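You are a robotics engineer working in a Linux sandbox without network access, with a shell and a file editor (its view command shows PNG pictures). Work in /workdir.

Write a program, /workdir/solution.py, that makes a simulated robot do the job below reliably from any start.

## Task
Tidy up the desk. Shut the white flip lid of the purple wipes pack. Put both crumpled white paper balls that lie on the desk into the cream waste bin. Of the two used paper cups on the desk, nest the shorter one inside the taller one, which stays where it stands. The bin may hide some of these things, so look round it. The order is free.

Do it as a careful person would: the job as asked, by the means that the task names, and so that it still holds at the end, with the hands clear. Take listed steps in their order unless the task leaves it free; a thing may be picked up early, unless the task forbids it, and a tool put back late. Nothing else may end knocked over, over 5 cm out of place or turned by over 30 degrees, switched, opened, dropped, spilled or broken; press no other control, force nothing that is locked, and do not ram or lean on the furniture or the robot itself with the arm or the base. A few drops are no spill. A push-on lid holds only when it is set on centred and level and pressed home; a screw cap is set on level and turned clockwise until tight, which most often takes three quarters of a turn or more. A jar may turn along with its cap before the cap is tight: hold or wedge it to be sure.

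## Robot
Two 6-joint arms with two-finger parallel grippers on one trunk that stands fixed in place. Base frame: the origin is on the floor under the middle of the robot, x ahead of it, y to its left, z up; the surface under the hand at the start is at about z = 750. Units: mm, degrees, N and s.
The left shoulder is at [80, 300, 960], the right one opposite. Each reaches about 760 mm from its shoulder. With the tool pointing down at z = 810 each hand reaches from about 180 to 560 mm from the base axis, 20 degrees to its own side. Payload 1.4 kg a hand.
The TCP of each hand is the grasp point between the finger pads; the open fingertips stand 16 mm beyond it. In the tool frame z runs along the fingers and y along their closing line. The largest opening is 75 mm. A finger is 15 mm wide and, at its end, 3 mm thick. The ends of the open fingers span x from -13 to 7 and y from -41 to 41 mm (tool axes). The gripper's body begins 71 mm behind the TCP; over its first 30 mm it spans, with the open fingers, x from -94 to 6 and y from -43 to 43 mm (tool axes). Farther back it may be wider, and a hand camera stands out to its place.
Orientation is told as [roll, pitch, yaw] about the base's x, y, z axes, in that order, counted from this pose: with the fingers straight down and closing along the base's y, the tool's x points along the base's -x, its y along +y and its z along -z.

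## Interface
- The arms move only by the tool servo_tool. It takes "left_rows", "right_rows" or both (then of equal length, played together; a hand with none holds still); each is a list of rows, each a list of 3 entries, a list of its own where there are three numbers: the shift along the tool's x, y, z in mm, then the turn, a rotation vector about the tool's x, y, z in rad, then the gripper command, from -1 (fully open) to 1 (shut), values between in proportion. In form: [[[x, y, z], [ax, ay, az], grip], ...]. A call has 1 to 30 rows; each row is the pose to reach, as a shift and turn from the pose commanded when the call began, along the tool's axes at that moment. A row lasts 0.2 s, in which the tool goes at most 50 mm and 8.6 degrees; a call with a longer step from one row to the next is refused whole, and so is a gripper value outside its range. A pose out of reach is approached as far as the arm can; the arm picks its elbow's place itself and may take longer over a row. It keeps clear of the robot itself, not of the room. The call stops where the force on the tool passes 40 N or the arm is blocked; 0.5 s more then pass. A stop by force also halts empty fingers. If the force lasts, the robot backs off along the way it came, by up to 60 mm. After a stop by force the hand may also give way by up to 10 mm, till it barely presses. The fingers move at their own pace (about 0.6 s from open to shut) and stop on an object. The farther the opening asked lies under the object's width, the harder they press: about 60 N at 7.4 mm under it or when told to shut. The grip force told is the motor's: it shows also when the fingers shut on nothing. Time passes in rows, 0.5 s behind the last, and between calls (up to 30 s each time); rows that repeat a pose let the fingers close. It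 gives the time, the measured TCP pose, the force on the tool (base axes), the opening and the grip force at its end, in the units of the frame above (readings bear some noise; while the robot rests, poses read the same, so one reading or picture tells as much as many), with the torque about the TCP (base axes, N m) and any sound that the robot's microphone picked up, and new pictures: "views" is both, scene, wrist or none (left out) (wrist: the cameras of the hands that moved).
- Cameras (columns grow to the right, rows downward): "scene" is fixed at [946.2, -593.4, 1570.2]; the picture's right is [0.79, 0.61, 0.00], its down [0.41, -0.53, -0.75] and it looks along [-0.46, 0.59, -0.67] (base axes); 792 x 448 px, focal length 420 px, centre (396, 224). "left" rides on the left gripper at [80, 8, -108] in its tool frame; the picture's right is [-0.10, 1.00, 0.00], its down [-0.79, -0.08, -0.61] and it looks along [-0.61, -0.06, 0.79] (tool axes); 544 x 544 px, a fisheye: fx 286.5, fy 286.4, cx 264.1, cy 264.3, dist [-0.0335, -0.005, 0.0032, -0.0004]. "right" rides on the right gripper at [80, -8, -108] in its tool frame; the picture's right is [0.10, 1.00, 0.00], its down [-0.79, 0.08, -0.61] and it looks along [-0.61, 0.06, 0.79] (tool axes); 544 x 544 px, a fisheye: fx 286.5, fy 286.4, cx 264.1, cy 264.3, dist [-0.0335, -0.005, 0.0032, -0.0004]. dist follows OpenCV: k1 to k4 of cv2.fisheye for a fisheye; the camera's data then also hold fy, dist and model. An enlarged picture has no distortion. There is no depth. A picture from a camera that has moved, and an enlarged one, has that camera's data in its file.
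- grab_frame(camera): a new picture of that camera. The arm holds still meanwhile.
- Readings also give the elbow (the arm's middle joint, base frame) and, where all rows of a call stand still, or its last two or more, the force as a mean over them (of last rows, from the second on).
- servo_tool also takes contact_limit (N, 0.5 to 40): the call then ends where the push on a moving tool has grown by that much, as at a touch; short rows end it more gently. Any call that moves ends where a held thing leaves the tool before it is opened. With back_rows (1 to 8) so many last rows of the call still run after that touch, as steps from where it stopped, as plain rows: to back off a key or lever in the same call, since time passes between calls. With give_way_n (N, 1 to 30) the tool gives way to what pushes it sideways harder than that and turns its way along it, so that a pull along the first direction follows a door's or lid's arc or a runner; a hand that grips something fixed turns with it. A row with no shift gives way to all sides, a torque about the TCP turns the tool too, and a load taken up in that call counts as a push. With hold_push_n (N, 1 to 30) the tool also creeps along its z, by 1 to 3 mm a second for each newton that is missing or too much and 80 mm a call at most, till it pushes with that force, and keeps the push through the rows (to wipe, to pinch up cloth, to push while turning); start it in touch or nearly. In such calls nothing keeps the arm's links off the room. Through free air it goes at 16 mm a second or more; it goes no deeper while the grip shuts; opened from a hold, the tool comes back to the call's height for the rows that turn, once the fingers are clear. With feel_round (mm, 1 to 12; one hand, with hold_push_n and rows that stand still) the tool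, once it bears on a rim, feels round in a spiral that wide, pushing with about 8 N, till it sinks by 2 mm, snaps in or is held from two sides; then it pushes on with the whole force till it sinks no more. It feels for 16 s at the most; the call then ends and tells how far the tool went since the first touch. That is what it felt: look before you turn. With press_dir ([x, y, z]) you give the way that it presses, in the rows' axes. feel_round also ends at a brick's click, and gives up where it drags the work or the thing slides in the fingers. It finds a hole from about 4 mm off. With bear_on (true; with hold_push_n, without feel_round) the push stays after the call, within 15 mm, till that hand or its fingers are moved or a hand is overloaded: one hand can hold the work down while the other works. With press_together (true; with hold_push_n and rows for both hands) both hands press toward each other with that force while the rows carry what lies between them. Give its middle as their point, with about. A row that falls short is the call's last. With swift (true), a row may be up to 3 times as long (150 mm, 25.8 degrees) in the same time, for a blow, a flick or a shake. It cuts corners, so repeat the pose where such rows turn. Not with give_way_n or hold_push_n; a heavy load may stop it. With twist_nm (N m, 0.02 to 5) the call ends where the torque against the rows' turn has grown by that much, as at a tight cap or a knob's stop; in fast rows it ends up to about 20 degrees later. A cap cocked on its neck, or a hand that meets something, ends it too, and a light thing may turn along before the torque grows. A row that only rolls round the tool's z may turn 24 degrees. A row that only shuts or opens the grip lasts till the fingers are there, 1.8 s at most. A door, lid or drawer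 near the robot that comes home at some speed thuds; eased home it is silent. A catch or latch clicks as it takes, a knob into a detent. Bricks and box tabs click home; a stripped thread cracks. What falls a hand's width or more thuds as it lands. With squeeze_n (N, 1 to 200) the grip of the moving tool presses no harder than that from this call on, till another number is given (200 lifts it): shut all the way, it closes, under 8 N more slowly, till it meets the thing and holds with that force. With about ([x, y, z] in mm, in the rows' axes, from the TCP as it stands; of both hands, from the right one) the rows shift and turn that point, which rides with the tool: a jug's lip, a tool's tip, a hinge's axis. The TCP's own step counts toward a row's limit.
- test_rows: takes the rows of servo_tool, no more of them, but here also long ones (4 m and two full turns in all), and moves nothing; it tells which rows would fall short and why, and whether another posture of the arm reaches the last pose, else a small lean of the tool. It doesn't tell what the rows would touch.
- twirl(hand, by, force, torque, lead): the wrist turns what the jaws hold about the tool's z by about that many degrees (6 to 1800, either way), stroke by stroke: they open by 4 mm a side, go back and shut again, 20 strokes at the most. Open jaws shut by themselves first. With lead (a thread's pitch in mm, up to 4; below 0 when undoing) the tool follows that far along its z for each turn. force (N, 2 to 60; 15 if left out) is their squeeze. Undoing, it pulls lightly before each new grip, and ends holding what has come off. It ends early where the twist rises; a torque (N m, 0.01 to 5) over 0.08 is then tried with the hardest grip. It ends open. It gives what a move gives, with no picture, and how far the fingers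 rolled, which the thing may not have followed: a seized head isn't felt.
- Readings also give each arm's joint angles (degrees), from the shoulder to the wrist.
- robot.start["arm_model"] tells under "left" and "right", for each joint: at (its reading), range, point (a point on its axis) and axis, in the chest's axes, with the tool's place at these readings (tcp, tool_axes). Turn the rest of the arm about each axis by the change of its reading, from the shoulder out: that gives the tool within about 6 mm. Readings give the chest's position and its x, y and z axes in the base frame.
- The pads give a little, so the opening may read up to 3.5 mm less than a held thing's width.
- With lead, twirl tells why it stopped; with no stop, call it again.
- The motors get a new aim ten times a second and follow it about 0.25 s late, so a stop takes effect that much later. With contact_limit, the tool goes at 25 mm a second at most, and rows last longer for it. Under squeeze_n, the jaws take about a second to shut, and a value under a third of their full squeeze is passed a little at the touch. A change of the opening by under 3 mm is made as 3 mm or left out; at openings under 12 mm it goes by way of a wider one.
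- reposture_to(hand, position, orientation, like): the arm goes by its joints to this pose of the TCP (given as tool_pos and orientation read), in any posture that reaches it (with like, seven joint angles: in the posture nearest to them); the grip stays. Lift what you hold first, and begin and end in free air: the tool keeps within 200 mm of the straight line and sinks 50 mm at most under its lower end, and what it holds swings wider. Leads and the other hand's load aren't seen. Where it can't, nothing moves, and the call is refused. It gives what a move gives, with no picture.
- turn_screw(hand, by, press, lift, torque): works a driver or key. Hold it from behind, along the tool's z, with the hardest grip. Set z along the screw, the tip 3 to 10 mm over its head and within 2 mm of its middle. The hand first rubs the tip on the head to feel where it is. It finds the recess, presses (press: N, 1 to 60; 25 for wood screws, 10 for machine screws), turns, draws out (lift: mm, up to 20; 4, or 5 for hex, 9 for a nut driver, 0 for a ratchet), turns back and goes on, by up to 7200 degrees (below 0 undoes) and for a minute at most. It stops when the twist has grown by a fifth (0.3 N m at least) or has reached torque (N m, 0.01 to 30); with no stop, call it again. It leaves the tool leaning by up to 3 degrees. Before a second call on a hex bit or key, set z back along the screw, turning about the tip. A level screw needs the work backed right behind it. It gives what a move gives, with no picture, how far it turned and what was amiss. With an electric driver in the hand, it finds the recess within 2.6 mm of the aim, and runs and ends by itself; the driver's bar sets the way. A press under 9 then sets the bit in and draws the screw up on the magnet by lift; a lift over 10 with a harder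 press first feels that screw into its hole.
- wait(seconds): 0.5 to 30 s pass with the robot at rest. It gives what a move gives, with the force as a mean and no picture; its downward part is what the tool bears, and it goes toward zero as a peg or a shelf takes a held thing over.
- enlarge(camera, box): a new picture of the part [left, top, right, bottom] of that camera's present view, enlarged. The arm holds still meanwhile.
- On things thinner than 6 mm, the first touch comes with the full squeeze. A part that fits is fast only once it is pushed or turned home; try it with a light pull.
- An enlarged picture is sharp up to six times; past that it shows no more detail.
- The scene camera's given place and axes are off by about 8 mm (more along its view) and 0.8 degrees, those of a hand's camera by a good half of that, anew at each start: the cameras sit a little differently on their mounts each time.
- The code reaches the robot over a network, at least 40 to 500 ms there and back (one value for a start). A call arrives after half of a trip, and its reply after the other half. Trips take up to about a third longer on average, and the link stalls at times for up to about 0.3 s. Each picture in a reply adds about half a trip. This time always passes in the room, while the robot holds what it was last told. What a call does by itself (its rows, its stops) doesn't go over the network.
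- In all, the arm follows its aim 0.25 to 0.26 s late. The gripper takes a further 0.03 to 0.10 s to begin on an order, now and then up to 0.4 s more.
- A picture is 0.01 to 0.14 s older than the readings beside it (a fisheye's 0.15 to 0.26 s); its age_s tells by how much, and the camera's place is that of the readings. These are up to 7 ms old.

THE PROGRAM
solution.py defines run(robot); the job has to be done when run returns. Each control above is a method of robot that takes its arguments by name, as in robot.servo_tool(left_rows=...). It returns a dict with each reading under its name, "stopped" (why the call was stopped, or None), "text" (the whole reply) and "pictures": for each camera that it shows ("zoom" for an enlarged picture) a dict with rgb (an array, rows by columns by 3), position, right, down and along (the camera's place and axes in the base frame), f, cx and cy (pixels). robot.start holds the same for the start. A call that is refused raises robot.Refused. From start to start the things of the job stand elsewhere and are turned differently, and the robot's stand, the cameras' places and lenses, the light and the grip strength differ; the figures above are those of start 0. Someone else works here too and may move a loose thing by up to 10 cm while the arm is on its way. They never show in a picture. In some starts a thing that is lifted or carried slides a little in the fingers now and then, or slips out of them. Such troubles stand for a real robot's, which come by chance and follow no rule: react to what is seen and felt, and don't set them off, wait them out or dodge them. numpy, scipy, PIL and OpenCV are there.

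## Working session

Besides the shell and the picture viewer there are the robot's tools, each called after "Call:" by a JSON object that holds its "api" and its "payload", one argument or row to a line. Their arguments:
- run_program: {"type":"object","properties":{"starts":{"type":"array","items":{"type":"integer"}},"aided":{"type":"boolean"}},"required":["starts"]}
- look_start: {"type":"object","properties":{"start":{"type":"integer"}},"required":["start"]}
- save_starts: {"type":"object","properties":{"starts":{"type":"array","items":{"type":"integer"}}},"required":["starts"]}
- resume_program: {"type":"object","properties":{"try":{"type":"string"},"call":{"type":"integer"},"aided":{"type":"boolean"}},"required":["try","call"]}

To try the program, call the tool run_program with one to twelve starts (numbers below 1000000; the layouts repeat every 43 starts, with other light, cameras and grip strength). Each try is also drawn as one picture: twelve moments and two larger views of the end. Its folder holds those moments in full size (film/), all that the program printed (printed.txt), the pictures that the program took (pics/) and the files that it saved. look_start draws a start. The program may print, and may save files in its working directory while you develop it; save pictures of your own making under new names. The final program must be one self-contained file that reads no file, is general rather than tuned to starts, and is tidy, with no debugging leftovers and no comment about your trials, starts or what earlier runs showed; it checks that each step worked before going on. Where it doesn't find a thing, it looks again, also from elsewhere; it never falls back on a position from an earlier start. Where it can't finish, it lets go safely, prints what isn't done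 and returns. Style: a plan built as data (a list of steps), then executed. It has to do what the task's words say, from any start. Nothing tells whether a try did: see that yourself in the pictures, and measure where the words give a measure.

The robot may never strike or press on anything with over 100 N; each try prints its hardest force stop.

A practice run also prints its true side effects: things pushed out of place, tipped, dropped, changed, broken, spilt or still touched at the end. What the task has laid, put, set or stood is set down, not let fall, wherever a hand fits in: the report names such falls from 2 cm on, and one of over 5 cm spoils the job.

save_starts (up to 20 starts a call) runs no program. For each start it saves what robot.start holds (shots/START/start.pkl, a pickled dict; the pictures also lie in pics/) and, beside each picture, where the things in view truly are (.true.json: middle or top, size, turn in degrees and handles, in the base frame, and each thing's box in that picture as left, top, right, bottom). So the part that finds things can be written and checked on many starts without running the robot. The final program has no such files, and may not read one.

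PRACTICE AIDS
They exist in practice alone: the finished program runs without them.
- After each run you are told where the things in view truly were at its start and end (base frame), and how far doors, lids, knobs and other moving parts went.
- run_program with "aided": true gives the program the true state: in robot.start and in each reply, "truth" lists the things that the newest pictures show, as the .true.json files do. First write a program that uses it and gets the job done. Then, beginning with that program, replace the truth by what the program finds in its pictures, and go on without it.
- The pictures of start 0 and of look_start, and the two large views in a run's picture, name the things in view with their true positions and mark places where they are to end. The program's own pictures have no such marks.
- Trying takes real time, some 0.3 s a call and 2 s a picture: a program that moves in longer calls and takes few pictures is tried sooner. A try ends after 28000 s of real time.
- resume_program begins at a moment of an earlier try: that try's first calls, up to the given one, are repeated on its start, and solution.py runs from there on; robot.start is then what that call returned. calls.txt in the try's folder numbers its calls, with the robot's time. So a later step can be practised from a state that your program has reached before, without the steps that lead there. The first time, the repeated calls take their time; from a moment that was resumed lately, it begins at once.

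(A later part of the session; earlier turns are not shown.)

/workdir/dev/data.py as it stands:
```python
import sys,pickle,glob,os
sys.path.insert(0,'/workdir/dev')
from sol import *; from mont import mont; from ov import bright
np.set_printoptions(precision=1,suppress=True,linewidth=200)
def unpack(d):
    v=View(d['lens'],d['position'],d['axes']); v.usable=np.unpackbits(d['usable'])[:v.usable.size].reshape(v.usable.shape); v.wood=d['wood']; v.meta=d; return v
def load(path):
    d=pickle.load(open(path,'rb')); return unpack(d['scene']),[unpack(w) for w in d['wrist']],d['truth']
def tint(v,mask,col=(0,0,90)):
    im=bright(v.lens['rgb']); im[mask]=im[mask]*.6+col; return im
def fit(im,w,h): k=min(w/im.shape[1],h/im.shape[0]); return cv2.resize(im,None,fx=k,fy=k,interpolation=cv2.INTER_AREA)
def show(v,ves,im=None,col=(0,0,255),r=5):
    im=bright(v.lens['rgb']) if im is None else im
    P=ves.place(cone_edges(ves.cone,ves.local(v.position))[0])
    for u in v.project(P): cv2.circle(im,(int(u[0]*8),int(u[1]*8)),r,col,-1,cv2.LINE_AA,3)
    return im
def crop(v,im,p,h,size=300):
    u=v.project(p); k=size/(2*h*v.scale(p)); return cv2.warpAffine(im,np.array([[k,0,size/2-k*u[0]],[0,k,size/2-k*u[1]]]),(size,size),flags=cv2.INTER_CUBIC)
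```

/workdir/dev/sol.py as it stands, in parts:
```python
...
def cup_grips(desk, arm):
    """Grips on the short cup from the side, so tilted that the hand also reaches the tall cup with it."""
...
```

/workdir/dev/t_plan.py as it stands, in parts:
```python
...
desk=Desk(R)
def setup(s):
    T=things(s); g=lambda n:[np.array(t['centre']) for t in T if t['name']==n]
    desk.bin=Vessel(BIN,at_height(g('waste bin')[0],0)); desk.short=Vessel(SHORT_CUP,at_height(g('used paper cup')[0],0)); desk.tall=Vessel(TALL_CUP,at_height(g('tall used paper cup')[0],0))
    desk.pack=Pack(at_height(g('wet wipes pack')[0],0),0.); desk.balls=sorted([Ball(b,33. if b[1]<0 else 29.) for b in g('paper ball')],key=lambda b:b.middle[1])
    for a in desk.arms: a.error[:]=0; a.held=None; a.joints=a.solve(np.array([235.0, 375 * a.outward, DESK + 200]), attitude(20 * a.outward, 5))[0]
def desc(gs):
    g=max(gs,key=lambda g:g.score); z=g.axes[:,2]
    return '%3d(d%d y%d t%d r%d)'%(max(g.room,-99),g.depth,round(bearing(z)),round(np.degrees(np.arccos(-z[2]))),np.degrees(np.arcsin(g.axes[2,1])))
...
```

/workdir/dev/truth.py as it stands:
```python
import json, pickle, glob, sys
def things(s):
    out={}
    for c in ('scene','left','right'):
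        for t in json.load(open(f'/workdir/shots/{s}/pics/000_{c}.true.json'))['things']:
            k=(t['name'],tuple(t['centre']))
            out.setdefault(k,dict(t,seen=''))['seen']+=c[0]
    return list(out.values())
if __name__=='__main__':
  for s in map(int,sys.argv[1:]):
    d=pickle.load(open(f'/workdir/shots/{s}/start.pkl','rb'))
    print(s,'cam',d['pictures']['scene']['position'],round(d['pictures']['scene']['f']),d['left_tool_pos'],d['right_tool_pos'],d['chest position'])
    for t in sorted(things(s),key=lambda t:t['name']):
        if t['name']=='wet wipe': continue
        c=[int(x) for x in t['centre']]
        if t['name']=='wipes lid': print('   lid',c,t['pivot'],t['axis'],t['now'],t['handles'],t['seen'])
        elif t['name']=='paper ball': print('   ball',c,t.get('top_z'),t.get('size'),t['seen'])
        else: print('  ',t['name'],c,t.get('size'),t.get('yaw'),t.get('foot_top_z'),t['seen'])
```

```bash
cd /workdir/dev; cat > t33.py <<'E'
from t_plan import *
sol.note=lambda *w:None; L,Rr=desk.arms
for s in map(int,sys.argv[1:]):
  for p in (-5,-2.5,0,2.5,5):
    out=[]
    for sh in ([0,0,0],[0,20,0],[0,40,0],[-28,28,0]):
        setup(s); desk.balls=[]; Rr.error[3]=p; desk.bin.foot=desk.bin.foot+sh
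        out.append(desc(cup_grips(desk,Rr)))
    print(s,p,*out)
E
python3 t33.py 8 5 19 27 28
```

```text
8 -5 -10(d38 y23 t64 r0)  10(d22 y20 t76 r0)  16(d33 y23 t70 r0)  17(d38 y22 t66 r0)
8 -2.5   0(d38 y22 t66 r0)  11(d38 y18 t70 r0)  15(d38 y22 t66 r0)  23(d38 y22 t66 r0)
8 0   4(d38 y20 t68 r0)  13(d38 y20 t68 r0)  21(d38 y20 t68 r0)  25(d38 y20 t62 r0)
8 2.5   4(d38 y23 t68 r0)  13(d38 y23 t68 r0)  21(d38 y23 t68 r0)  25(d38 y22 t62 r0)
8 5   4(d38 y23 t68 r0)  13(d38 y23 t68 r0)  21(d38 y23 t68 r0)  25(d38 y22 t62 r0)
5 -5   9(d22 y-20 t76 r0)  15(d22 y-20 t76 r0)  21(d22 y30 t74 r0)  25(d22 y30 t74 r0)
5 -2.5  15(d22 y-20 t76 r0)  15(d22 y-20 t76 r0)  22(d22 y30 t74 r0)  25(d22 y30 t74 r0)
5 0  13(d22 y-20 t76 r0)  15(d28 y27 t72 r0)  24(d28 y27 t72 r0)  23(d33 y-20 t70 r0)
5 2.5  13(d22 y-22 t76 r0)  15(d28 y30 t72 r0)  24(d28 y-25 t72 r0)  23(d33 y-23 t70 r0)
5 5  13(d22 y-25 t76 r0)  15(d28 y-27 t72 r0)  24(d28 y-27 t72 r0)  23(d33 y-25 t70 r0)
19 -5  -4(d22 y2 t80 r0)  10(d22 y2 t76 r0)  13(d22 y2 t76 r0)  12(d22 y2 t76 r0)
19 -2.5   8(d22 y2 t76 r0)  14(d22 y2 t76 r0)  13(d22 y2 t76 r0)  22(d22 y2 t74 r0)
19 0  12(d22 y2 t76 r0)  13(d22 y2 t76 r0)  13(d28 y2 t72 r0)  20(d28 y2 t72 r0)
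19 2.5  12(d22 y2 t76 r0)  13(d22 y2 t76 r0)  13(d28 y2 t72 r0)  21(d28 y2 t72 r0)
19 5  12(d28 y2 t74 r0)  13(d28 y2 t74 r0)  13(d33 y2 t72 r0)  21(d28 y2 t72 r0)
27 -5  12(d38 y42 t68 r0)  20(d38 y42 t64 r0)  29(d38 y42 t62 r0)  30(d38 y42 t62 r0)
27 -2.5  14(d38 y42 t66 r0)  22(d38 y42 t66 r0)  30(d38 y42 t62 r0)  30(d38 y42 t62 r0)
27 0  13(d38 y42 t64 r0)  24(d38 y42 t66 r0)  30(d38 y42 t62 r0)  30(d38 y42 t62 r0)
27 2.5  13(d38 y42 t64 r0)  23(d38 y42 t64 r0)  29(d38 y42 t62 r0)  29(d38 y42 t62 r0)
27 5  13(d38 y40 t64 r0)  21(d38 y40 t62 r0)  29(d38 y43 t60 r0)  30(d38 y43 t60 r0)
28 -5  12(d33 y2 t72 r0)  18(d38 y2 t68 r0)  27(d38 y2 t66 r0)  30(d38 y2 t66 r0)
28 -2.5  13(d38 y2 t70 r0)  23(d38 y2 t68 r0)  30(d38 y2 t66 r0)  30(d38 y2 t66 r0)
28 0  18(d33 y2 t70 r0)  25(d38 y2 t68 r0)  30(d38 y2 t66 r0)  30(d38 y2 t66 r0)
28 2.5  15(d38 y2 t68 r0)  25(d38 y10 t68 r0)  30(d38 y2 t62 r0)  30(d38 y2 t62 r0)
28 5  15(d38 y18 t68 r0)  25(d38 y18 t68 r0)  27(d38 y2 t60 r0)  29(d38 y2 t60 r0)
```

```bash
cd /workdir; ls; wc -l src/*.py; cat dev/build.sh; cat src/10_head.py src/12_debug.py src/15_things.py src/90_main.py
```

```text
__pycache__
dev
pics
runs
shots
solution.py
src
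start0
  104 src/10_head.py
    9 src/12_debug.py
  109 src/15_things.py
  272 src/20_view.py
  288 src/30_find.py
  278 src/40_arm.py
   98 src/50_plan.py
  151 src/60_job.py
  197 src/65_balls.py
  152 src/70_cups.py
   67 src/75_lid.py
   36 src/90_main.py
 1761 total
#!/bin/bash
# build.sh [tail files]: solution.py = src/* + tails ; dev/sol.py = src/* only
cd /workdir; cat src/*.py > dev/sol.py; cat src/*.py "$@" > solution.py; python3 -m py_compile solution.py
"""Tidy the desk: shut the wipes lid, bin both paper balls, nest the paper cups.

All places are kept in the desk frame, which is the base frame as the scene camera sees it.
Each arm learns where its hand truly is in that frame by matching the grain of the desk between
its own camera and the scene camera.  Units: mm, degrees, N.
"""
from collections import namedtuple
from contextlib import contextmanager
from copy import copy
from dataclasses import dataclass, field
from functools import cached_property, partial

import cv2
import numpy as np
from scipy.ndimage import map_coordinates
from scipy.optimize import least_squares
from scipy.sparse.csgraph import dijkstra
from scipy.spatial.transform import Rotation

DESK = 750.0
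UP = np.array([0.0, 0.0, 1.0])
WORK_AREA = np.array([[290.0, -590.0], [910.0, 450.0]])

# Cups and bin are open cones: radii of the foot, of the wall's top and of the rim's crest.  So are the nested cups.
Cone = namedtuple("Cone", "foot wall rim bead height")
SHORT_CUP = Cone(foot=26.5, wall=37.2, rim=37.2, bead=1.6, height=98.0)
TALL_CUP = SHORT_CUP._replace(height=115.0)
STACKS = [TALL_CUP._replace(wall=37.2 + 0.093 * rise, height=115.0 + rise) for rise in (21, 25, 29, 33, 37, 43)]
BIN = Cone(foot=96.0, wall=124.0, rim=125.5, bead=5.0, height=255.0)
BALL_HEIGHT = 0.66  # of a ball's middle over the desk, in radii


class Failed(Exception):
    """A step did not work out; it may be tried again."""


# ---------------------------------------------------------------- geometry

def rot(axis, angle):
    """Rotation matrices about a coordinate axis (0, 1, 2), for one angle or an array of them."""
    angle = np.radians(np.asarray(angle, float))
    i, j = (axis + 1) % 3, (axis + 2) % 3
    matrix = np.zeros(angle.shape + (3, 3))
    matrix[..., axis, axis] = 1
    matrix[..., i, i] = matrix[..., j, j] = np.cos(angle)
    matrix[..., j, i] = np.sin(angle)
    matrix[..., i, j] = -np.sin(angle)
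    return matrix


def turn(vector):
    return Rotation.from_rotvec(vector, degrees=True).as_matrix()


def turn_of(matrix):
    return Rotation.from_matrix(matrix).as_rotvec(degrees=True)


def attitude(yaw, tilt, roll=0.0):
    """Tool axes for fingers that head along yaw, are tilted up from straight down, and rolled."""
    return rot(2, yaw) @ rot(1, 180.0 - np.asarray(tilt, float)) @ rot(2, roll)


def heading(yaw):
    return rot(2, yaw)[..., 0]


def bearing(vector):
    return np.degrees(np.arctan2(vector[..., 1], vector[..., 0]))


def apply(matrix, vector):
    return (matrix @ np.asarray(vector, float)[..., None])[..., 0]


def norm(vector):
    return np.linalg.norm(vector, axis=-1)


def unit(vector):
    return vector / (norm(vector)[..., None] + 1e-12)


def grid(*axes):
    """All combinations of the given values, one a row."""
    return np.stack(np.meshgrid(*axes, indexing="ij"), -1).reshape(-1, len(axes)).astype(float)


def span(reach, step):
    return np.arange(-(reach // step), reach // step + 1) * step


def at_height(place, height):
    return np.array([place[0], place[1], DESK + height])


def blur(image, sigma):
    return cv2.GaussianBlur(image, (0, 0), sigma)


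def disc(radius):
    size = 2 * max(int(round(radius)), 1) + 1
    return cv2.getStructuringElement(cv2.MORPH_ELLIPSE, (size, size))

import os, pickle, time  #D
np.set_printoptions(precision=1, suppress=True, linewidth=220)  #D
DEBUG = {"out": None, "views": []}  #D
def note(*words):  #D
    if DEBUG["out"]: print(*[round(float(w), 2) if isinstance(w, (float, np.floating)) else w for w in words], file=DEBUG["out"], flush=True)  #D
def keep(tag, v, *things):  #D
    if DEBUG["out"] and v is not None:  #D
        lens = dict(v.lens, rgb=np.clip(v.lens["rgb"], 0, 255).astype(np.uint8)); n = len(DEBUG["views"]); DEBUG["views"].append(tag); note("[view %d %s]" % (n, tag))  #D
        pickle.dump(dict(tag=tag, lens=lens, position=v.position, axes=v.axes, usable=np.packbits(v.usable), wood=v.wood, things=[(type(t).__name__, {k: tuple(x) if k == "cone" else x for k, x in vars(t).items()}) for t in things if t]), open("view%02d.pkl" % n, "wb"))  #D
# ---------------------------------------------------------------- the things on the desk
# Each has a middle, outline points that enclose it, and a gap from any point to its surface.

@dataclass(eq=False)
class Vessel:
    cone: Cone
    foot: np.ndarray
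    lean: np.ndarray = field(default_factory=lambda: np.eye(3))
    oval: tuple = (1.0, 1.0, 1.0)

    def place(self, local):
        return self.foot + np.multiply(local, self.oval) @ self.lean.T

    def local(self, points):
        return (points - self.foot) @ self.lean / self.oval

    @property
    def middle(self):
        return self.place(UP * self.cone.height / 2)

    def outline(self, grow=0.0):
        ring, cone = heading(np.arange(0, 360, 12)), self.cone
        foot, rim = ring * (cone.foot + grow), ring * (cone.rim + cone.bead + grow)
        return self.place(np.r_[foot - UP * grow, rim + UP * (cone.height + grow)])

    def moved(self, shift, axes):
        return Vessel(self.cone, shift + axes @ self.foot, axes @ self.lean, self.oval)

    def spheres(self):
        """Spheres that cover a cup."""
        ring = heading(np.arange(0, 360, 45))
        return np.c_[self.place(np.r_[ring * 18 + UP * 9, ring * 26 + UP * 88, [UP * 48]]), [12] * 8 + [14] * 8 + [33]]

    def gap(self, points):
        local = self.local(points)
        offset = np.stack([norm(local[..., :2]) - self.cone.foot, local[..., 2]], -1)
        wall = np.array([self.cone.rim - self.cone.foot, self.cone.height])
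        return norm(offset - np.clip(offset @ wall / (wall @ wall), 0, 1)[..., None] * wall) - self.cone.bead


@dataclass(eq=False)
class Ball:
    middle: np.ndarray
    radius: float

    def outline(self, grow=0.0):
        return self.middle + (self.radius + grow) * unit(grid(*[[-1, -0.4, 0.4, 1]] * 3))

    def moved(self, shift, axes):
        return Ball(shift + axes @ self.middle, self.radius)

    def spheres(self):
        return np.r_[self.middle, self.radius][None]

    def gap(self, points):
        return norm(points - self.middle) - self.radius


@dataclass(eq=False)
class Pack:
    """The wipes pack.  Its own x runs along it and its y toward the side of the lid's hinge."""
    foot: np.ndarray
    yaw: float
    lid_open: bool = True

    HALF = np.array([100.0, 50.0, 34.0])
    HINGE, LID_HALF, LID_CORNER, LID_SWING = np.array([0.0, 29.0, 65.0]), np.array([39.0, 28.0, 0.0]), 13.0, 100.0

    def place(self, local):
        return self.foot + np.asarray(local, float) @ rot(2, self.yaw).T

    @property
    def middle(self):
        return self.foot + UP * self.HALF[2]

    def skin(self):
        """Points on the rounded body."""
        ring = heading(np.arange(0, 360, 5.0)) * [1, 1.7, 0]
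        ring /= (ring ** 6).sum(1, keepdims=True) ** (1 / 6)
        levels = [(90, 44, 3), (99, 50, 28), (92, 48, 45), (82, 42, 59), (50, 22, 61)]
        return self.place(np.concatenate([ring * [length, width, 0] + UP * height for length, width, height in levels]))

    def lid(self, grow=0.0):
        """Points round the open lid's edge, in order."""
        ring = heading(np.arange(0, 360, 7.5)) * (self.LID_HALF + [4, 4, 0])
        core = ring.clip(*np.outer([-1, 1], self.LID_HALF - [self.LID_CORNER, self.LID_CORNER, 0]))
        edge = core + (self.LID_CORNER + grow) * unit(ring - core) - self.LID_HALF * [0, 1, 0]
        return self.place(self.HINGE + edge @ rot(0, -self.LID_SWING).T)

    def outline(self, grow=0.0):
        points = np.r_[self.skin(), self.lid(7)] if self.lid_open else self.skin()
        return points + grow * unit(points - self.middle)

    def gap(self, points):
        local = (points - self.foot) @ rot(2, self.yaw)
        boxes = [(UP * self.HALF[2], self.HALF), ([0, 35, 96], [42, 10, 34])][:1 + self.lid_open]
        beyond = np.array([np.abs(local - middle) - half for middle, half in boxes])
        return (norm(np.maximum(beyond, 0)) + np.minimum(beyond.max(-1), 0)).min(0)


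@dataclass(eq=False)
class Level:
    """Everything up to a height over the desk: it stands in for the things that are not yet found."""
    height: float

    def gap(self, points):
        return points[..., 2] - DESK - self.height


# ---------------------------------------------------------------- the job

Step = namedtuple("Step", "what act done")
PLAN = [
    Step("put a paper ball into the bin", bin_ball, lambda desk: desk.binned >= 1),
    Step("put the other paper ball into the bin", bin_ball, lambda desk: desk.binned >= 2),
    Step("shut the lid of the wipes pack", shut_lid, lambda desk: desk.clicked),
    Step("nest the short cup in the tall one", nest_cups, lambda desk: desk.nested),
]
# The plan is gone through once for each of these.  A step that has less room than this waits for a later round.
ROUNDS = (AMPLE_ROOM, AMPLE_ROOM, 8, 4, 1, 1)


def attempt(robot, what, action, *arguments):
    """Do one thing; tell whether it went well."""
    try:
        note("==", what, *arguments[1:])  #D
        action(*arguments)
    except (Failed, robot.Refused) as trouble:
        print(f"Could not {what} this time: {trouble}.")
        note("FAILED", what, trouble)  #D
        return False
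    return True


def run(robot):
    DEBUG["out"] = open("out.txt", "w")  #D
    desk = Desk(robot)
    for least_room in ROUNDS:
        for step in PLAN:
            if desk.surveyed or attempt(robot, "look over the desk", desk.survey):
                if not step.done(desk):
                    attempt(robot, step.what, step.act, desk, least_room)
    left = [step.what for step in PLAN if not step.done(desk)]
    print("Not done: " + "; ".join(left) + "." if left else "The desk is tidy.")
    note("END", left, time.process_time())  #D
```

```bash
cd /workdir; cat src/40_arm.py src/50_plan.py
```

```text
# ---------------------------------------------------------------- the arms

Posture = namedtuple("Posture", "elbow crook knuckle motor wrist tcp axes")
SHOULDER, UPPER_ARM, FOREARM, WRIST_LINK, STRAIGHT = 20.0, 264.0, 252.2, 74.0, 13.75
TCP_TO_WRIST = np.array([-44.1, 0.0, -166.2])
JOINT_RANGE = np.array([[-90, -70, 25, -84, -84, -113], [90, 110, 165, 84, 84, 113]])
JOINT_STOPS = np.array([[-95, -75, 18, -87, -87, -116], [95, 115, 170, 87, 87, 116]])
JOINT_LEVER = np.array([11.0, 11.0, 8.0, 4.0, 3.0, 2.0])
JOINT_FRICTION = np.array([0.2, 0.85, 0.32, 0.22, 0.23, 0.2])
JOINT_SAG = np.array([0.0, 0.0, 0.17, 0.0, 0.0, 0.0])
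OPEN = 75.0
FINGERTIP = np.array([1.5, 0.0, 14.0])

# The edge of an open finger as its hand's camera sees it, in the tool frame.
FINGER_EDGE = np.array([[-42.6, 39.0, -28.1], [-16.2, 37.2, 1.2], [-4.0, 37.4, 15.1], [7.3, 37.5, 14.4], [6.6, 40.0, 12.2],
                        [6.4, 42.6, -1.7], [6.7, 44.4, -12.7], [6.9, 53.0, -33.7], [7.2, 59.1, -49.0]])
# Spheres (x, y, z, radius) that cover a finger, with y counted from its pad, and the gripper's body.
FINGER_SPHERES = np.array([
    [4, 1.5, 12, 3], [-2, 1.5, 12, 3], [3, 2.5, 0, 4], [-12, 2.5, 0, 4], [1, 4, -14, 6], [-13, 4, -14, 6], [-24, 4, -14, 6],
    [-2, 8, -33, 9], [-20, 8, -33, 9], [-38, 8, -33, 9], [-5, 11, -52, 12], [-28, 11, -52, 12], [-55, 11, -52, 12],
    [-6, 13, -70, 13], [-31, 13, -70, 13], [-56, 13, -70, 13], [-82, 13, -70, 13]])
BODY_SPHERES = np.r_[grid([-10, -44, -78], [-30, 0, 30], [-88], [17]),
                     [[-44, 0, -120, 33], [-85, 0, -120, 22], [-44, 0, -166, 40]]]


def forward(joints):
    """The posture for joint angles, counted from the foot of the arm's first axis."""
    swing, lift, bend, pitch, sway, spin = np.moveaxis(joints, -1, 0)
    plane = rot(2, swing)
    elbow = SHOULDER * plane[..., 0] + UPPER_ARM * (plane @ rot(1, lift))[..., 2]
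    knuckle = elbow + FOREARM * (plane @ rot(1, lift + bend - STRAIGHT))[..., 2]
    crook = knuckle - 245 * (plane @ rot(1, lift + bend))[..., 2]
    link = plane @ rot(1, lift + bend + pitch)
    wrist = knuckle + WRIST_LINK * link[..., 2]
    axes = link @ rot(0, -sway) @ rot(2, spin)
    return Posture(elbow, crook, knuckle, wrist - 80 * link[..., 0], wrist, wrist - apply(axes, TCP_TO_WRIST), axes)


def inverse(tcp, axes):
    """The elbow-up joint angles for a tool pose; out of reach, the arm is all but stretched toward it."""
    wrist = tcp + apply(axes, TCP_TO_WRIST)
    swing = bearing(wrist)
    local = rot(2, -swing) @ axes
    sway = np.degrees(np.arcsin(local[..., 1, 2].clip(-1, 1)))
    slope = np.arctan2(local[..., 0, 2], local[..., 2, 2]) % (2 * np.pi)
    spin = bearing((rot(0, sway) @ rot(1, -np.degrees(slope)) @ local)[..., 0])
    out = norm(wrist[..., :2]) - SHOULDER - WRIST_LINK * np.sin(slope)
    up = wrist[..., 2] - WRIST_LINK * np.cos(slope)
    bend = np.arccos(np.clip((out ** 2 + up ** 2 - UPPER_ARM ** 2 - FOREARM ** 2) / (2 * UPPER_ARM * FOREARM), -1, 0.983))
    lift = np.arctan2(out, up) - np.arctan2(FOREARM * np.sin(bend), UPPER_ARM + FOREARM * np.cos(bend))
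    lift, bend = np.degrees(lift), np.degrees(bend) + STRAIGHT
    return np.stack([swing, lift, bend, np.degrees(slope) - lift - bend, sway, spin], -1)


def camera_mount(picture, tool):
    """Where a hand's camera sits on the tool, set right by the edges of the open fingers in its picture."""
    view = View(picture)
    place, axes = (view.position - tool.tcp) @ tool.axes, tool.axes.T @ view.axes
    light = blur(np.sqrt(view.rgb.mean(2)), 0.8)
    counts = [14, 8, 3, 1, 5, 5, 8, 8]
    steps = np.repeat(np.diff(FINGER_EDGE, axis=0), counts, axis=0)
    shares = np.concatenate([(np.arange(count) + 0.5) / count for count in counts])[:, None]
    points = np.repeat(FINGER_EDGE[:-1], counts, axis=0) + shares * steps
    points, steps = np.r_[points, points * [1, -1, 1]], np.r_[steps, steps * [-1, 1, -1]]

    def pixels(shift, tilt=np.zeros(3)):
        return view.pixels((points - place - shift) @ axes @ turn(tilt))

    normals = unit(pixels(-0.01 * steps) - pixels(0))[:, ::-1] * [1, -1]
    shifts = grid(span(13, 1), span(13, 1), span(16, 2))
    tried = pixels(shifts[:, None])
    contrast = sample(light, tried + 2 * normals) - sample(light, tried - 2 * normals)
    change = np.r_[shifts[contrast.clip(-1, 2).sum(1).argmax()], 0, 0, 0]
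    for _ in range(3):
        across = pixels(change[:3], change[3:]) + span(3, 0.1)[:, None, None] * normals
        contrast = sample(light, across + normals) - sample(light, across - normals)
        edge, clear = across[contrast.argmax(0), np.arange(len(points))], contrast.max(0) > 0.6
        change = least_squares(lambda trial: np.r_[2 * ((pixels(trial[:3], trial[3:]) - edge) * normals).sum(1)[clear],
                                                   trial / [4, 4, 5, 0.45, 0.45, 0.45]], change, loss="soft_l1").x
    return place + change[:3], axes @ turn(change[3:])


class Arm:
    """One arm: where it truly is for given joint readings, and how to get it there against friction.

    Its errors are six joint offsets, the sag of three joints, and the shift, turn and scale (per
    cent) of the desk frame.  A Kalman filter learns them from the hand's camera.  The readings are
    calibrated so that the offsets do not move the TCP in the posture in which the arm begins."""

    USUAL_ERROR = np.array([0, -0.3, 0, 0, 0, 0, 0.3, 0.4, 0.4, 0, 0, 0, 0, 0])
    ERROR_SPREAD = np.array([0.8, 1.2, 1.8, 3, 2, 3.3, 0.5, 0.5, 0.7, 12, 12, 4, 1, 1.5])
    UNMODELLED = np.diag([1.0, 1.0, 1.0, 0.2, 0.2, 0.2]) ** 2
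    PIVOT = np.array([550.0, 0.0, DESK])

    def __init__(self, robot, side):
        self.robot, self.side = robot, side
        self.outward = 1 if side == "left" else -1
        self.base = np.array(robot.start["chest position"]) + [60, 300 * self.outward, 0]
        self.error, self.doubt = self.USUAL_ERROR.copy(), np.diag(self.ERROR_SPREAD ** 2)
        self.opening, self.held = OPEN, None
        self._read(robot.start)
        self.home, self.aim, self.way = self.joints, None, np.zeros(6)
        tool, picture = forward(self.joints), robot.start["pictures"][side]
        self.mount = camera_mount(picture, tool._replace(tcp=tool.tcp + self.base))
        self.wood = np.zeros(3, np.float32)
        self.wood = self.view(picture).wood_colour()

    def _read(self, reply):
        signs = [-self.outward, 1, 1, 1, self.outward, -self.outward]
        self.readings = list(reply[self.side + "_joint angles"])
        self.joints = (np.delete(self.readings, 2) - [0, 0, 0, 0, 90, 0]) * signs
        self.width = reply[self.side + "_gripper_width"]

    @staticmethod
    def _levers(joints):
        """How hard the hand's weight pulls on the second, third and fourth joint; about 1 at full stretch."""
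        plain = forward(joints)
        hand = norm((plain.wrist + plain.tcp)[..., :2]) / 2
        return np.stack([hand / 550, (hand - norm(plain.elbow[..., :2])) / 350,
                         (hand - norm(plain.knuckle[..., :2])) / 150], -1)

    def _offsets(self, joints, error):
        return error[:6] + (self._levers(joints) * error[6:9]) @ np.eye(6)[1:4]

    def _calibration(self, error):
        return forward(self.home).tcp - forward(self.home + self._offsets(self.home, error)).tcp

    def posture(self, joints=None, error=None):
        joints = self.joints if joints is None else joints
        error = self.error if error is None else error
        *places, axes = forward(joints + self._offsets(joints, error))
        places = np.array(places) + self._calibration(error)
        places[:2] = forward(inverse(places[-1], axes))[:2]
        frame = rot(2, error[12])
        places = self.PIVOT + error[9:12] + (1 + error[13] / 100) * (places + self.base - self.PIVOT) @ frame.T
        return Posture(*places, frame @ axes)

    def solve(self, tcp, axes):
        """The joint readings that put the tool there, and how many degrees the joints then have to spare."""
        frame = rot(2, -self.error[12])
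        tcp = apply(frame, tcp - self.PIVOT - self.error[9:12]) / (1 + self.error[13] / 100) + self.PIVOT - self.base
        true = inverse(tcp, frame @ axes)
        plain = inverse(forward(true).tcp - self._calibration(self.error), frame @ axes)
        each = np.array([true, plain, plain - self._offsets(plain, self.error)])
        return each[-1], np.minimum(each - JOINT_RANGE[0], JOINT_RANGE[1] - each).min((0, -1))

    @property
    def load(self):
        """What the hand holds (held, in the tool frame), in the desk frame."""
        tool = self.posture()
        return self.held and self.held.moved(tool.tcp, tool.axes)

    @load.setter
    def load(self, thing):
        tool = self.posture()
        self.held = thing and thing.moved(-tool.tcp @ tool.axes, tool.axes.T)

    def hand_spheres(self, opening):
        finger = FINGER_SPHERES + [0, opening / 2, 0, 0]
        stalk = np.linspace([20, 0, -120, 7], [*(self.mount[0] + [-10, 0, -8]), 7], 4)
        camera = [[*(self.mount[0] + [4, 0, -5]), 16]]
        return np.r_[finger, finger * [1, -1, 1, 1], BODY_SPHERES, stalk, camera]

    def spheres(self, joints, tool_spheres):
        """Centres and radii of spheres that cover the given ones on the tool, the wrist and the forearm."""
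        posture = self.posture(joints)
        hand = posture.tcp[..., None, :] + tool_spheres[:, :3] @ np.swapaxes(posture.axes, -1, -2)
        links = [*np.linspace(posture.motor, posture.wrist, 3)[:2], (posture.knuckle + posture.wrist) / 2,
                 *np.linspace(posture.knuckle, posture.crook, 8), posture.elbow]
        return (np.concatenate([hand, np.stack(links, -2)], -2),
                np.r_[tool_spheres[:, 3], 42, 36, 40, 43, 38, 34, 32, 32, 32, 34, 40, 45])

    def camera(self, joints=None, error=None):
        error = self.error if error is None else error
        tool = self.posture(joints, error)
        return tool.tcp + (1 + error[13] / 100) * apply(tool.axes, self.mount[0]), tool.axes @ self.mount[1]

    def view(self, picture=None):
        """What the hand's camera shows, less the hand itself."""
        picture = picture or self.robot.grab_frame(camera=self.side)["pictures"][self.side]
        view = View(picture, *self.mount)
        finger = np.r_[FINGER_EDGE, [[-80, 37.5, -66], [7, 64, -66]]] - [0, (OPEN - self.width) / 2, 0]
        body = grid([-94, -40, 6], span(54, 18), [-70, -90, -130])
        hand = sum(view.outline_mask(part) for part in (finger, finger * [1, -1, 1], body))
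        view.usable[cv2.dilate(hand, disc(3)) > 0] = 0
        view.position, view.axes = self.camera()
        view.wood = self.wood
        return view

    def learn(self, view, desk_map, joints=None):
        """Correct the arm's errors by a view that its camera took at these joint readings."""
        view.position, view.axes = self.camera(joints)
        nudged = [self.camera(joints, self.error + nudge) for nudge in 0.01 * np.eye(len(self.error))]
        slopes = np.array([np.r_[place - view.position, turn_of(axes @ view.axes.T)] for place, axes in nudged]).T / 0.01
        expected = slopes @ self.doubt @ slopes.T + self.UNMODELLED
        found = desk_map.register(view, expected + self.UNMODELLED)
        if found is None:
            return False
        change, covariance = found
        weight = np.linalg.inv(expected + covariance)
        if change @ weight @ change > 40:
            self.doubt = self.doubt + np.diag(self.ERROR_SPREAD ** 2) / 25
            return False
        gain = self.doubt @ slopes.T @ weight
        self.error = self.error + gain @ change
        self.doubt = self.doubt - gain @ slopes @ self.doubt + np.diag(self.ERROR_SPREAD ** 2) / 2500
        view.position, view.axes = self.camera(joints)
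        return True

    def _anchor(self):
        """Command the pose that the arm is in, so that its aim is known from here on."""
        self.aim, self.way = self.joints, np.zeros(6)
        tool = forward(self.joints)
        angles = Rotation.from_matrix(tool.axes @ attitude(0, 0).T).as_euler("xyz", degrees=True)
        try:
            self._read(self.robot.reposture_to(hand=self.side, position=(tool.tcp + self.base).tolist(),
                                               orientation=angles.tolist(), like=self.readings))
        except self.robot.Refused as refusal:
            note("anchor refused", refusal)  #D
            pass
        note("  anchor", self.joints - self.aim)  #D

    def _servo(self, steps, **options):
        rows = [[shift.tolist(), spin.tolist(), 1 - 2 * self.opening / OPEN] for shift, spin in steps]
        reply = self.robot.servo_tool(**{self.side + "_rows": rows}, **options)
        self._read(reply)
        if reply["stopped"]:
            self.aim = None
        return reply

    def grip(self, opening, rows=3, **options):
        self.opening = float(np.clip(opening, 0, OPEN))
        return self._servo(np.zeros((rows, 2, 3)), **options)

    def play(self, path, pace=20.0, trim=False, **options):
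        """Go through the joint readings of path, by pace millimetres a row, aiming past them by the friction.

        With trim, a joint that goes on the same way as before is just aimed farther by what it lacks."""
        if self.aim is None:
            self._anchor()
        before = self.joints  #D
        at, aims = self.joints, [self.aim]
        for joints in path:
            moves, way = np.abs(joints - at) > 0.09, np.sign(joints - at)
            friction = JOINT_FRICTION * [1, self._levers(joints)[0], 1, 1, 1, 1]
            aim = np.where(trim & (way == self.way), aims[-1] + joints - at, joints - JOINT_SAG + way * friction)
            self.way, at = np.where(moves, way, self.way), np.where(moves, joints, at)
            aims.extend(np.linspace(aims[-1], np.where(moves, aim, aims[-1]), 41)[1:])
        self.aim, tool = aims[-1], forward(np.array(aims))
        turns = norm(turn_of(tool.axes[1:] @ np.swapaxes(tool.axes[:-1], 1, 2)))
        length = np.r_[0, np.cumsum(np.maximum(norm(np.diff(tool.tcp, axis=0)), 5 * turns) + 1e-6)]
        count = int(np.clip(np.ceil(length[-1] / pace), 1, 29))
        rows = np.searchsorted(length, length[-1] * np.r_[1:count + 1, count] / count - 1e-9)
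        reply = self._servo(zip((tool.tcp[rows] - tool.tcp[0]) @ tool.axes[0],
                                np.radians(turn_of(tool.axes[0].T @ tool.axes[rows]))), **options)
        note("  play", count, "want", path[-1] - before, "left", path[-1] - self.joints, self.posture(path[-1]).tcp - self.posture().tcp, "at", self.joints[1:3], reply["stopped"] or "") if DEBUG.get("play") else 0  #D
        return reply

    def line(self, tcp, axes=None):
        """Joint readings along the straight line from where the tool is to that pose."""
        now = self.posture()
        spin = np.zeros(3) if axes is None else turn_of(axes @ now.axes.T)
        shares = np.linspace(0, 1, 2 + int(max(norm(tcp - now.tcp), 4 * norm(spin)) / 10))[1:, None]
        joints, _ = self.solve(now.tcp + shares * (tcp - now.tcp), turn(shares * spin) @ now.axes)
        return joints.clip(*JOINT_STOPS)

    def move(self, path, pace=20.0, within=4.0):
        """Play a path and make up for what the arm lags at its end."""
        for attempt in range(3):
            stopped = self.play(path, pace, trim=attempt > 0)["stopped"]
            lag = norm(self.posture(path[-1]).tcp - self.posture().tcp)
            if stopped or lag > 30:
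                self.aim = None
                raise Failed(f"the {self.side} arm was held up: {stopped or 'it lags behind'}")
            if lag < within:
                return
            path, pace = path[-1:], min(pace, 8.0)

# ---------------------------------------------------------------- keeping clear

class Room:
    """What one arm has to keep clear of, with its fingers so far open and with what it holds."""

    BOUNDS = np.array([[140.0, -610.0], [2000.0, 505.0]])

    def __init__(self, arm, things, opening=None):
        self.arm, self.things, self.margin = arm, things, 20.0
        self.tool = arm.hand_spheres(arm.width if opening is None else opening)
        if arm.held:
            self.tool = np.r_[self.tool, arm.held.spheres()]

    def clearance(self, joints, desk_weight=1.0):
        centres, radii = self.arm.spheres(joints, self.tool)
        gaps = np.minimum(centres[..., :2] - self.BOUNDS[0], self.BOUNDS[1] - centres[..., :2])
        gaps[..., len(self.tool):, 0] = np.inf
        gaps = gaps.min(-1)
        for thing in self.things:
            gaps = np.minimum(gaps, thing.gap(centres))
        return np.minimum(gaps - radii, desk_weight * (centres[..., 2] - radii - DESK)).min(-1)

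    def rate(self, axes, *places):
        """For each tool attitude, the least room at the given TCP places; -inf where one is out of reach.

        The desk's height is well known, so room over it counts double.  A joint near its end has little room."""
        solved = [self.arm.solve(np.broadcast_to(place, (len(axes), 3)), axes) for place in places]
        spare = np.min([spare for _, spare in solved], 0)
        rating = np.where(spare > 0, 4 + 2 * spare, -np.inf)
        for joints, _ in solved:
            for part in np.array_split(np.flatnonzero(rating > 0), len(axes) // 2000 + 1):
                rating[part] = np.minimum(rating[part], self.clearance(joints[part], 2.0))
        return rating

    def _waypoints(self, ends):
        """Postures a step back or up from either end, and free ones that mix the two ends, with some scatter."""
        count, random, tool = 2000, np.random.default_rng(1), self.arm.posture(ends)
        across, high, turned = random.uniform(-0.6, 1.6, (3, count, 1)).clip(0, 1)
        scatter = random.uniform(0, 1, (count, 1)) * random.normal([-60, 0, 70, 0, 0], [110, 110, 110, 30, 25], (count, 5))
        tcp = tool.tcp[0] + np.c_[across, across, high] * (tool.tcp[1] - tool.tcp[0]) + scatter[:, :3]
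        axes = turn(turned * turn_of(tool.axes[1] @ tool.axes[0].T)) @ tool.axes[0]
        pitch = 0 if isinstance(self.arm.held, Vessel) else scatter[:, 4]
        joints, spare = self.arm.solve(tcp, rot(2, scatter[:, 3]) @ axes @ rot(1, pitch))
        joints, along = joints[spare > 0], tool.axes[..., 2]
        steps, spare = self.arm.solve(tool.tcp + 60 * np.array([-along, -heading(bearing(along)), [UP, UP]]), tool.axes)
        return np.r_[steps[spare > 0], joints[self.clearance(joints) > self.margin][:200]]

    def route(self, tcp, axes):
        """Joint readings to go through to that pose, or None.  Near either end the margin may be less."""
        goal, spare = self.arm.solve(tcp, axes)
        if spare <= 0:
            return None
        ends = np.array([self.arm.joints, goal])
        at_ends, end_places = self.clearance(ends), self.arm.posture(ends)

        def free(first, last, count):
            joints = np.linspace(first, last, count)
            places = self.arm.posture(joints[..., None, :])
            away = np.maximum(norm(places.tcp - end_places.tcp), norm(places.wrist - end_places.wrist))
            return (self.clearance(joints) > np.minimum((at_ends + 0.1 * away).min(-1) - 2, self.margin)).all(0)

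        def wholly_free(first, last):
            return free(first, last, 3 + int(np.abs(last - first) @ JOINT_LEVER / 10))

        if wholly_free(*ends):
            return ends[1:]
        nodes = np.r_[ends, self._waypoints(ends)]
        costs = norm((nodes[:, None] - nodes) * JOINT_LEVER) + 60
        for end in (0, 1):
            blocked = ~free(ends[end], nodes, 10)
            costs[end, blocked] = costs[blocked, end] = np.inf
        for _ in range(600):
            _, previous = dijkstra(costs, indices=1, return_predecessors=True)
            if previous[0] < 0:
                break
            chain = [0]
            while chain[-1] != 1:
                chain.append(previous[chain[-1]])
            legs = sorted(zip(chain, chain[1:]), key=lambda leg: min(leg) < 2)
            blocked = next((leg for leg in legs if not wholly_free(*nodes[list(leg)])), None)
            if not blocked:
                return nodes[chain[1:]]
            costs[blocked] = costs[blocked[::-1]] = np.inf
        return None

    def go(self, tcp, axes, within=4.0):
        """Take the tool to that pose; a held cup stays upright."""
        for self.margin in (20.0, 8.0):
            route = self.route(tcp, axes)
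            if route is not None:
                break
        else:
            raise Failed(f"there is no free way for the {self.arm.side} arm")
        for joints in route[:-1]:
            self.arm.move([joints], within=7.0)
        self.arm.move(route[-1:], within=within)
```

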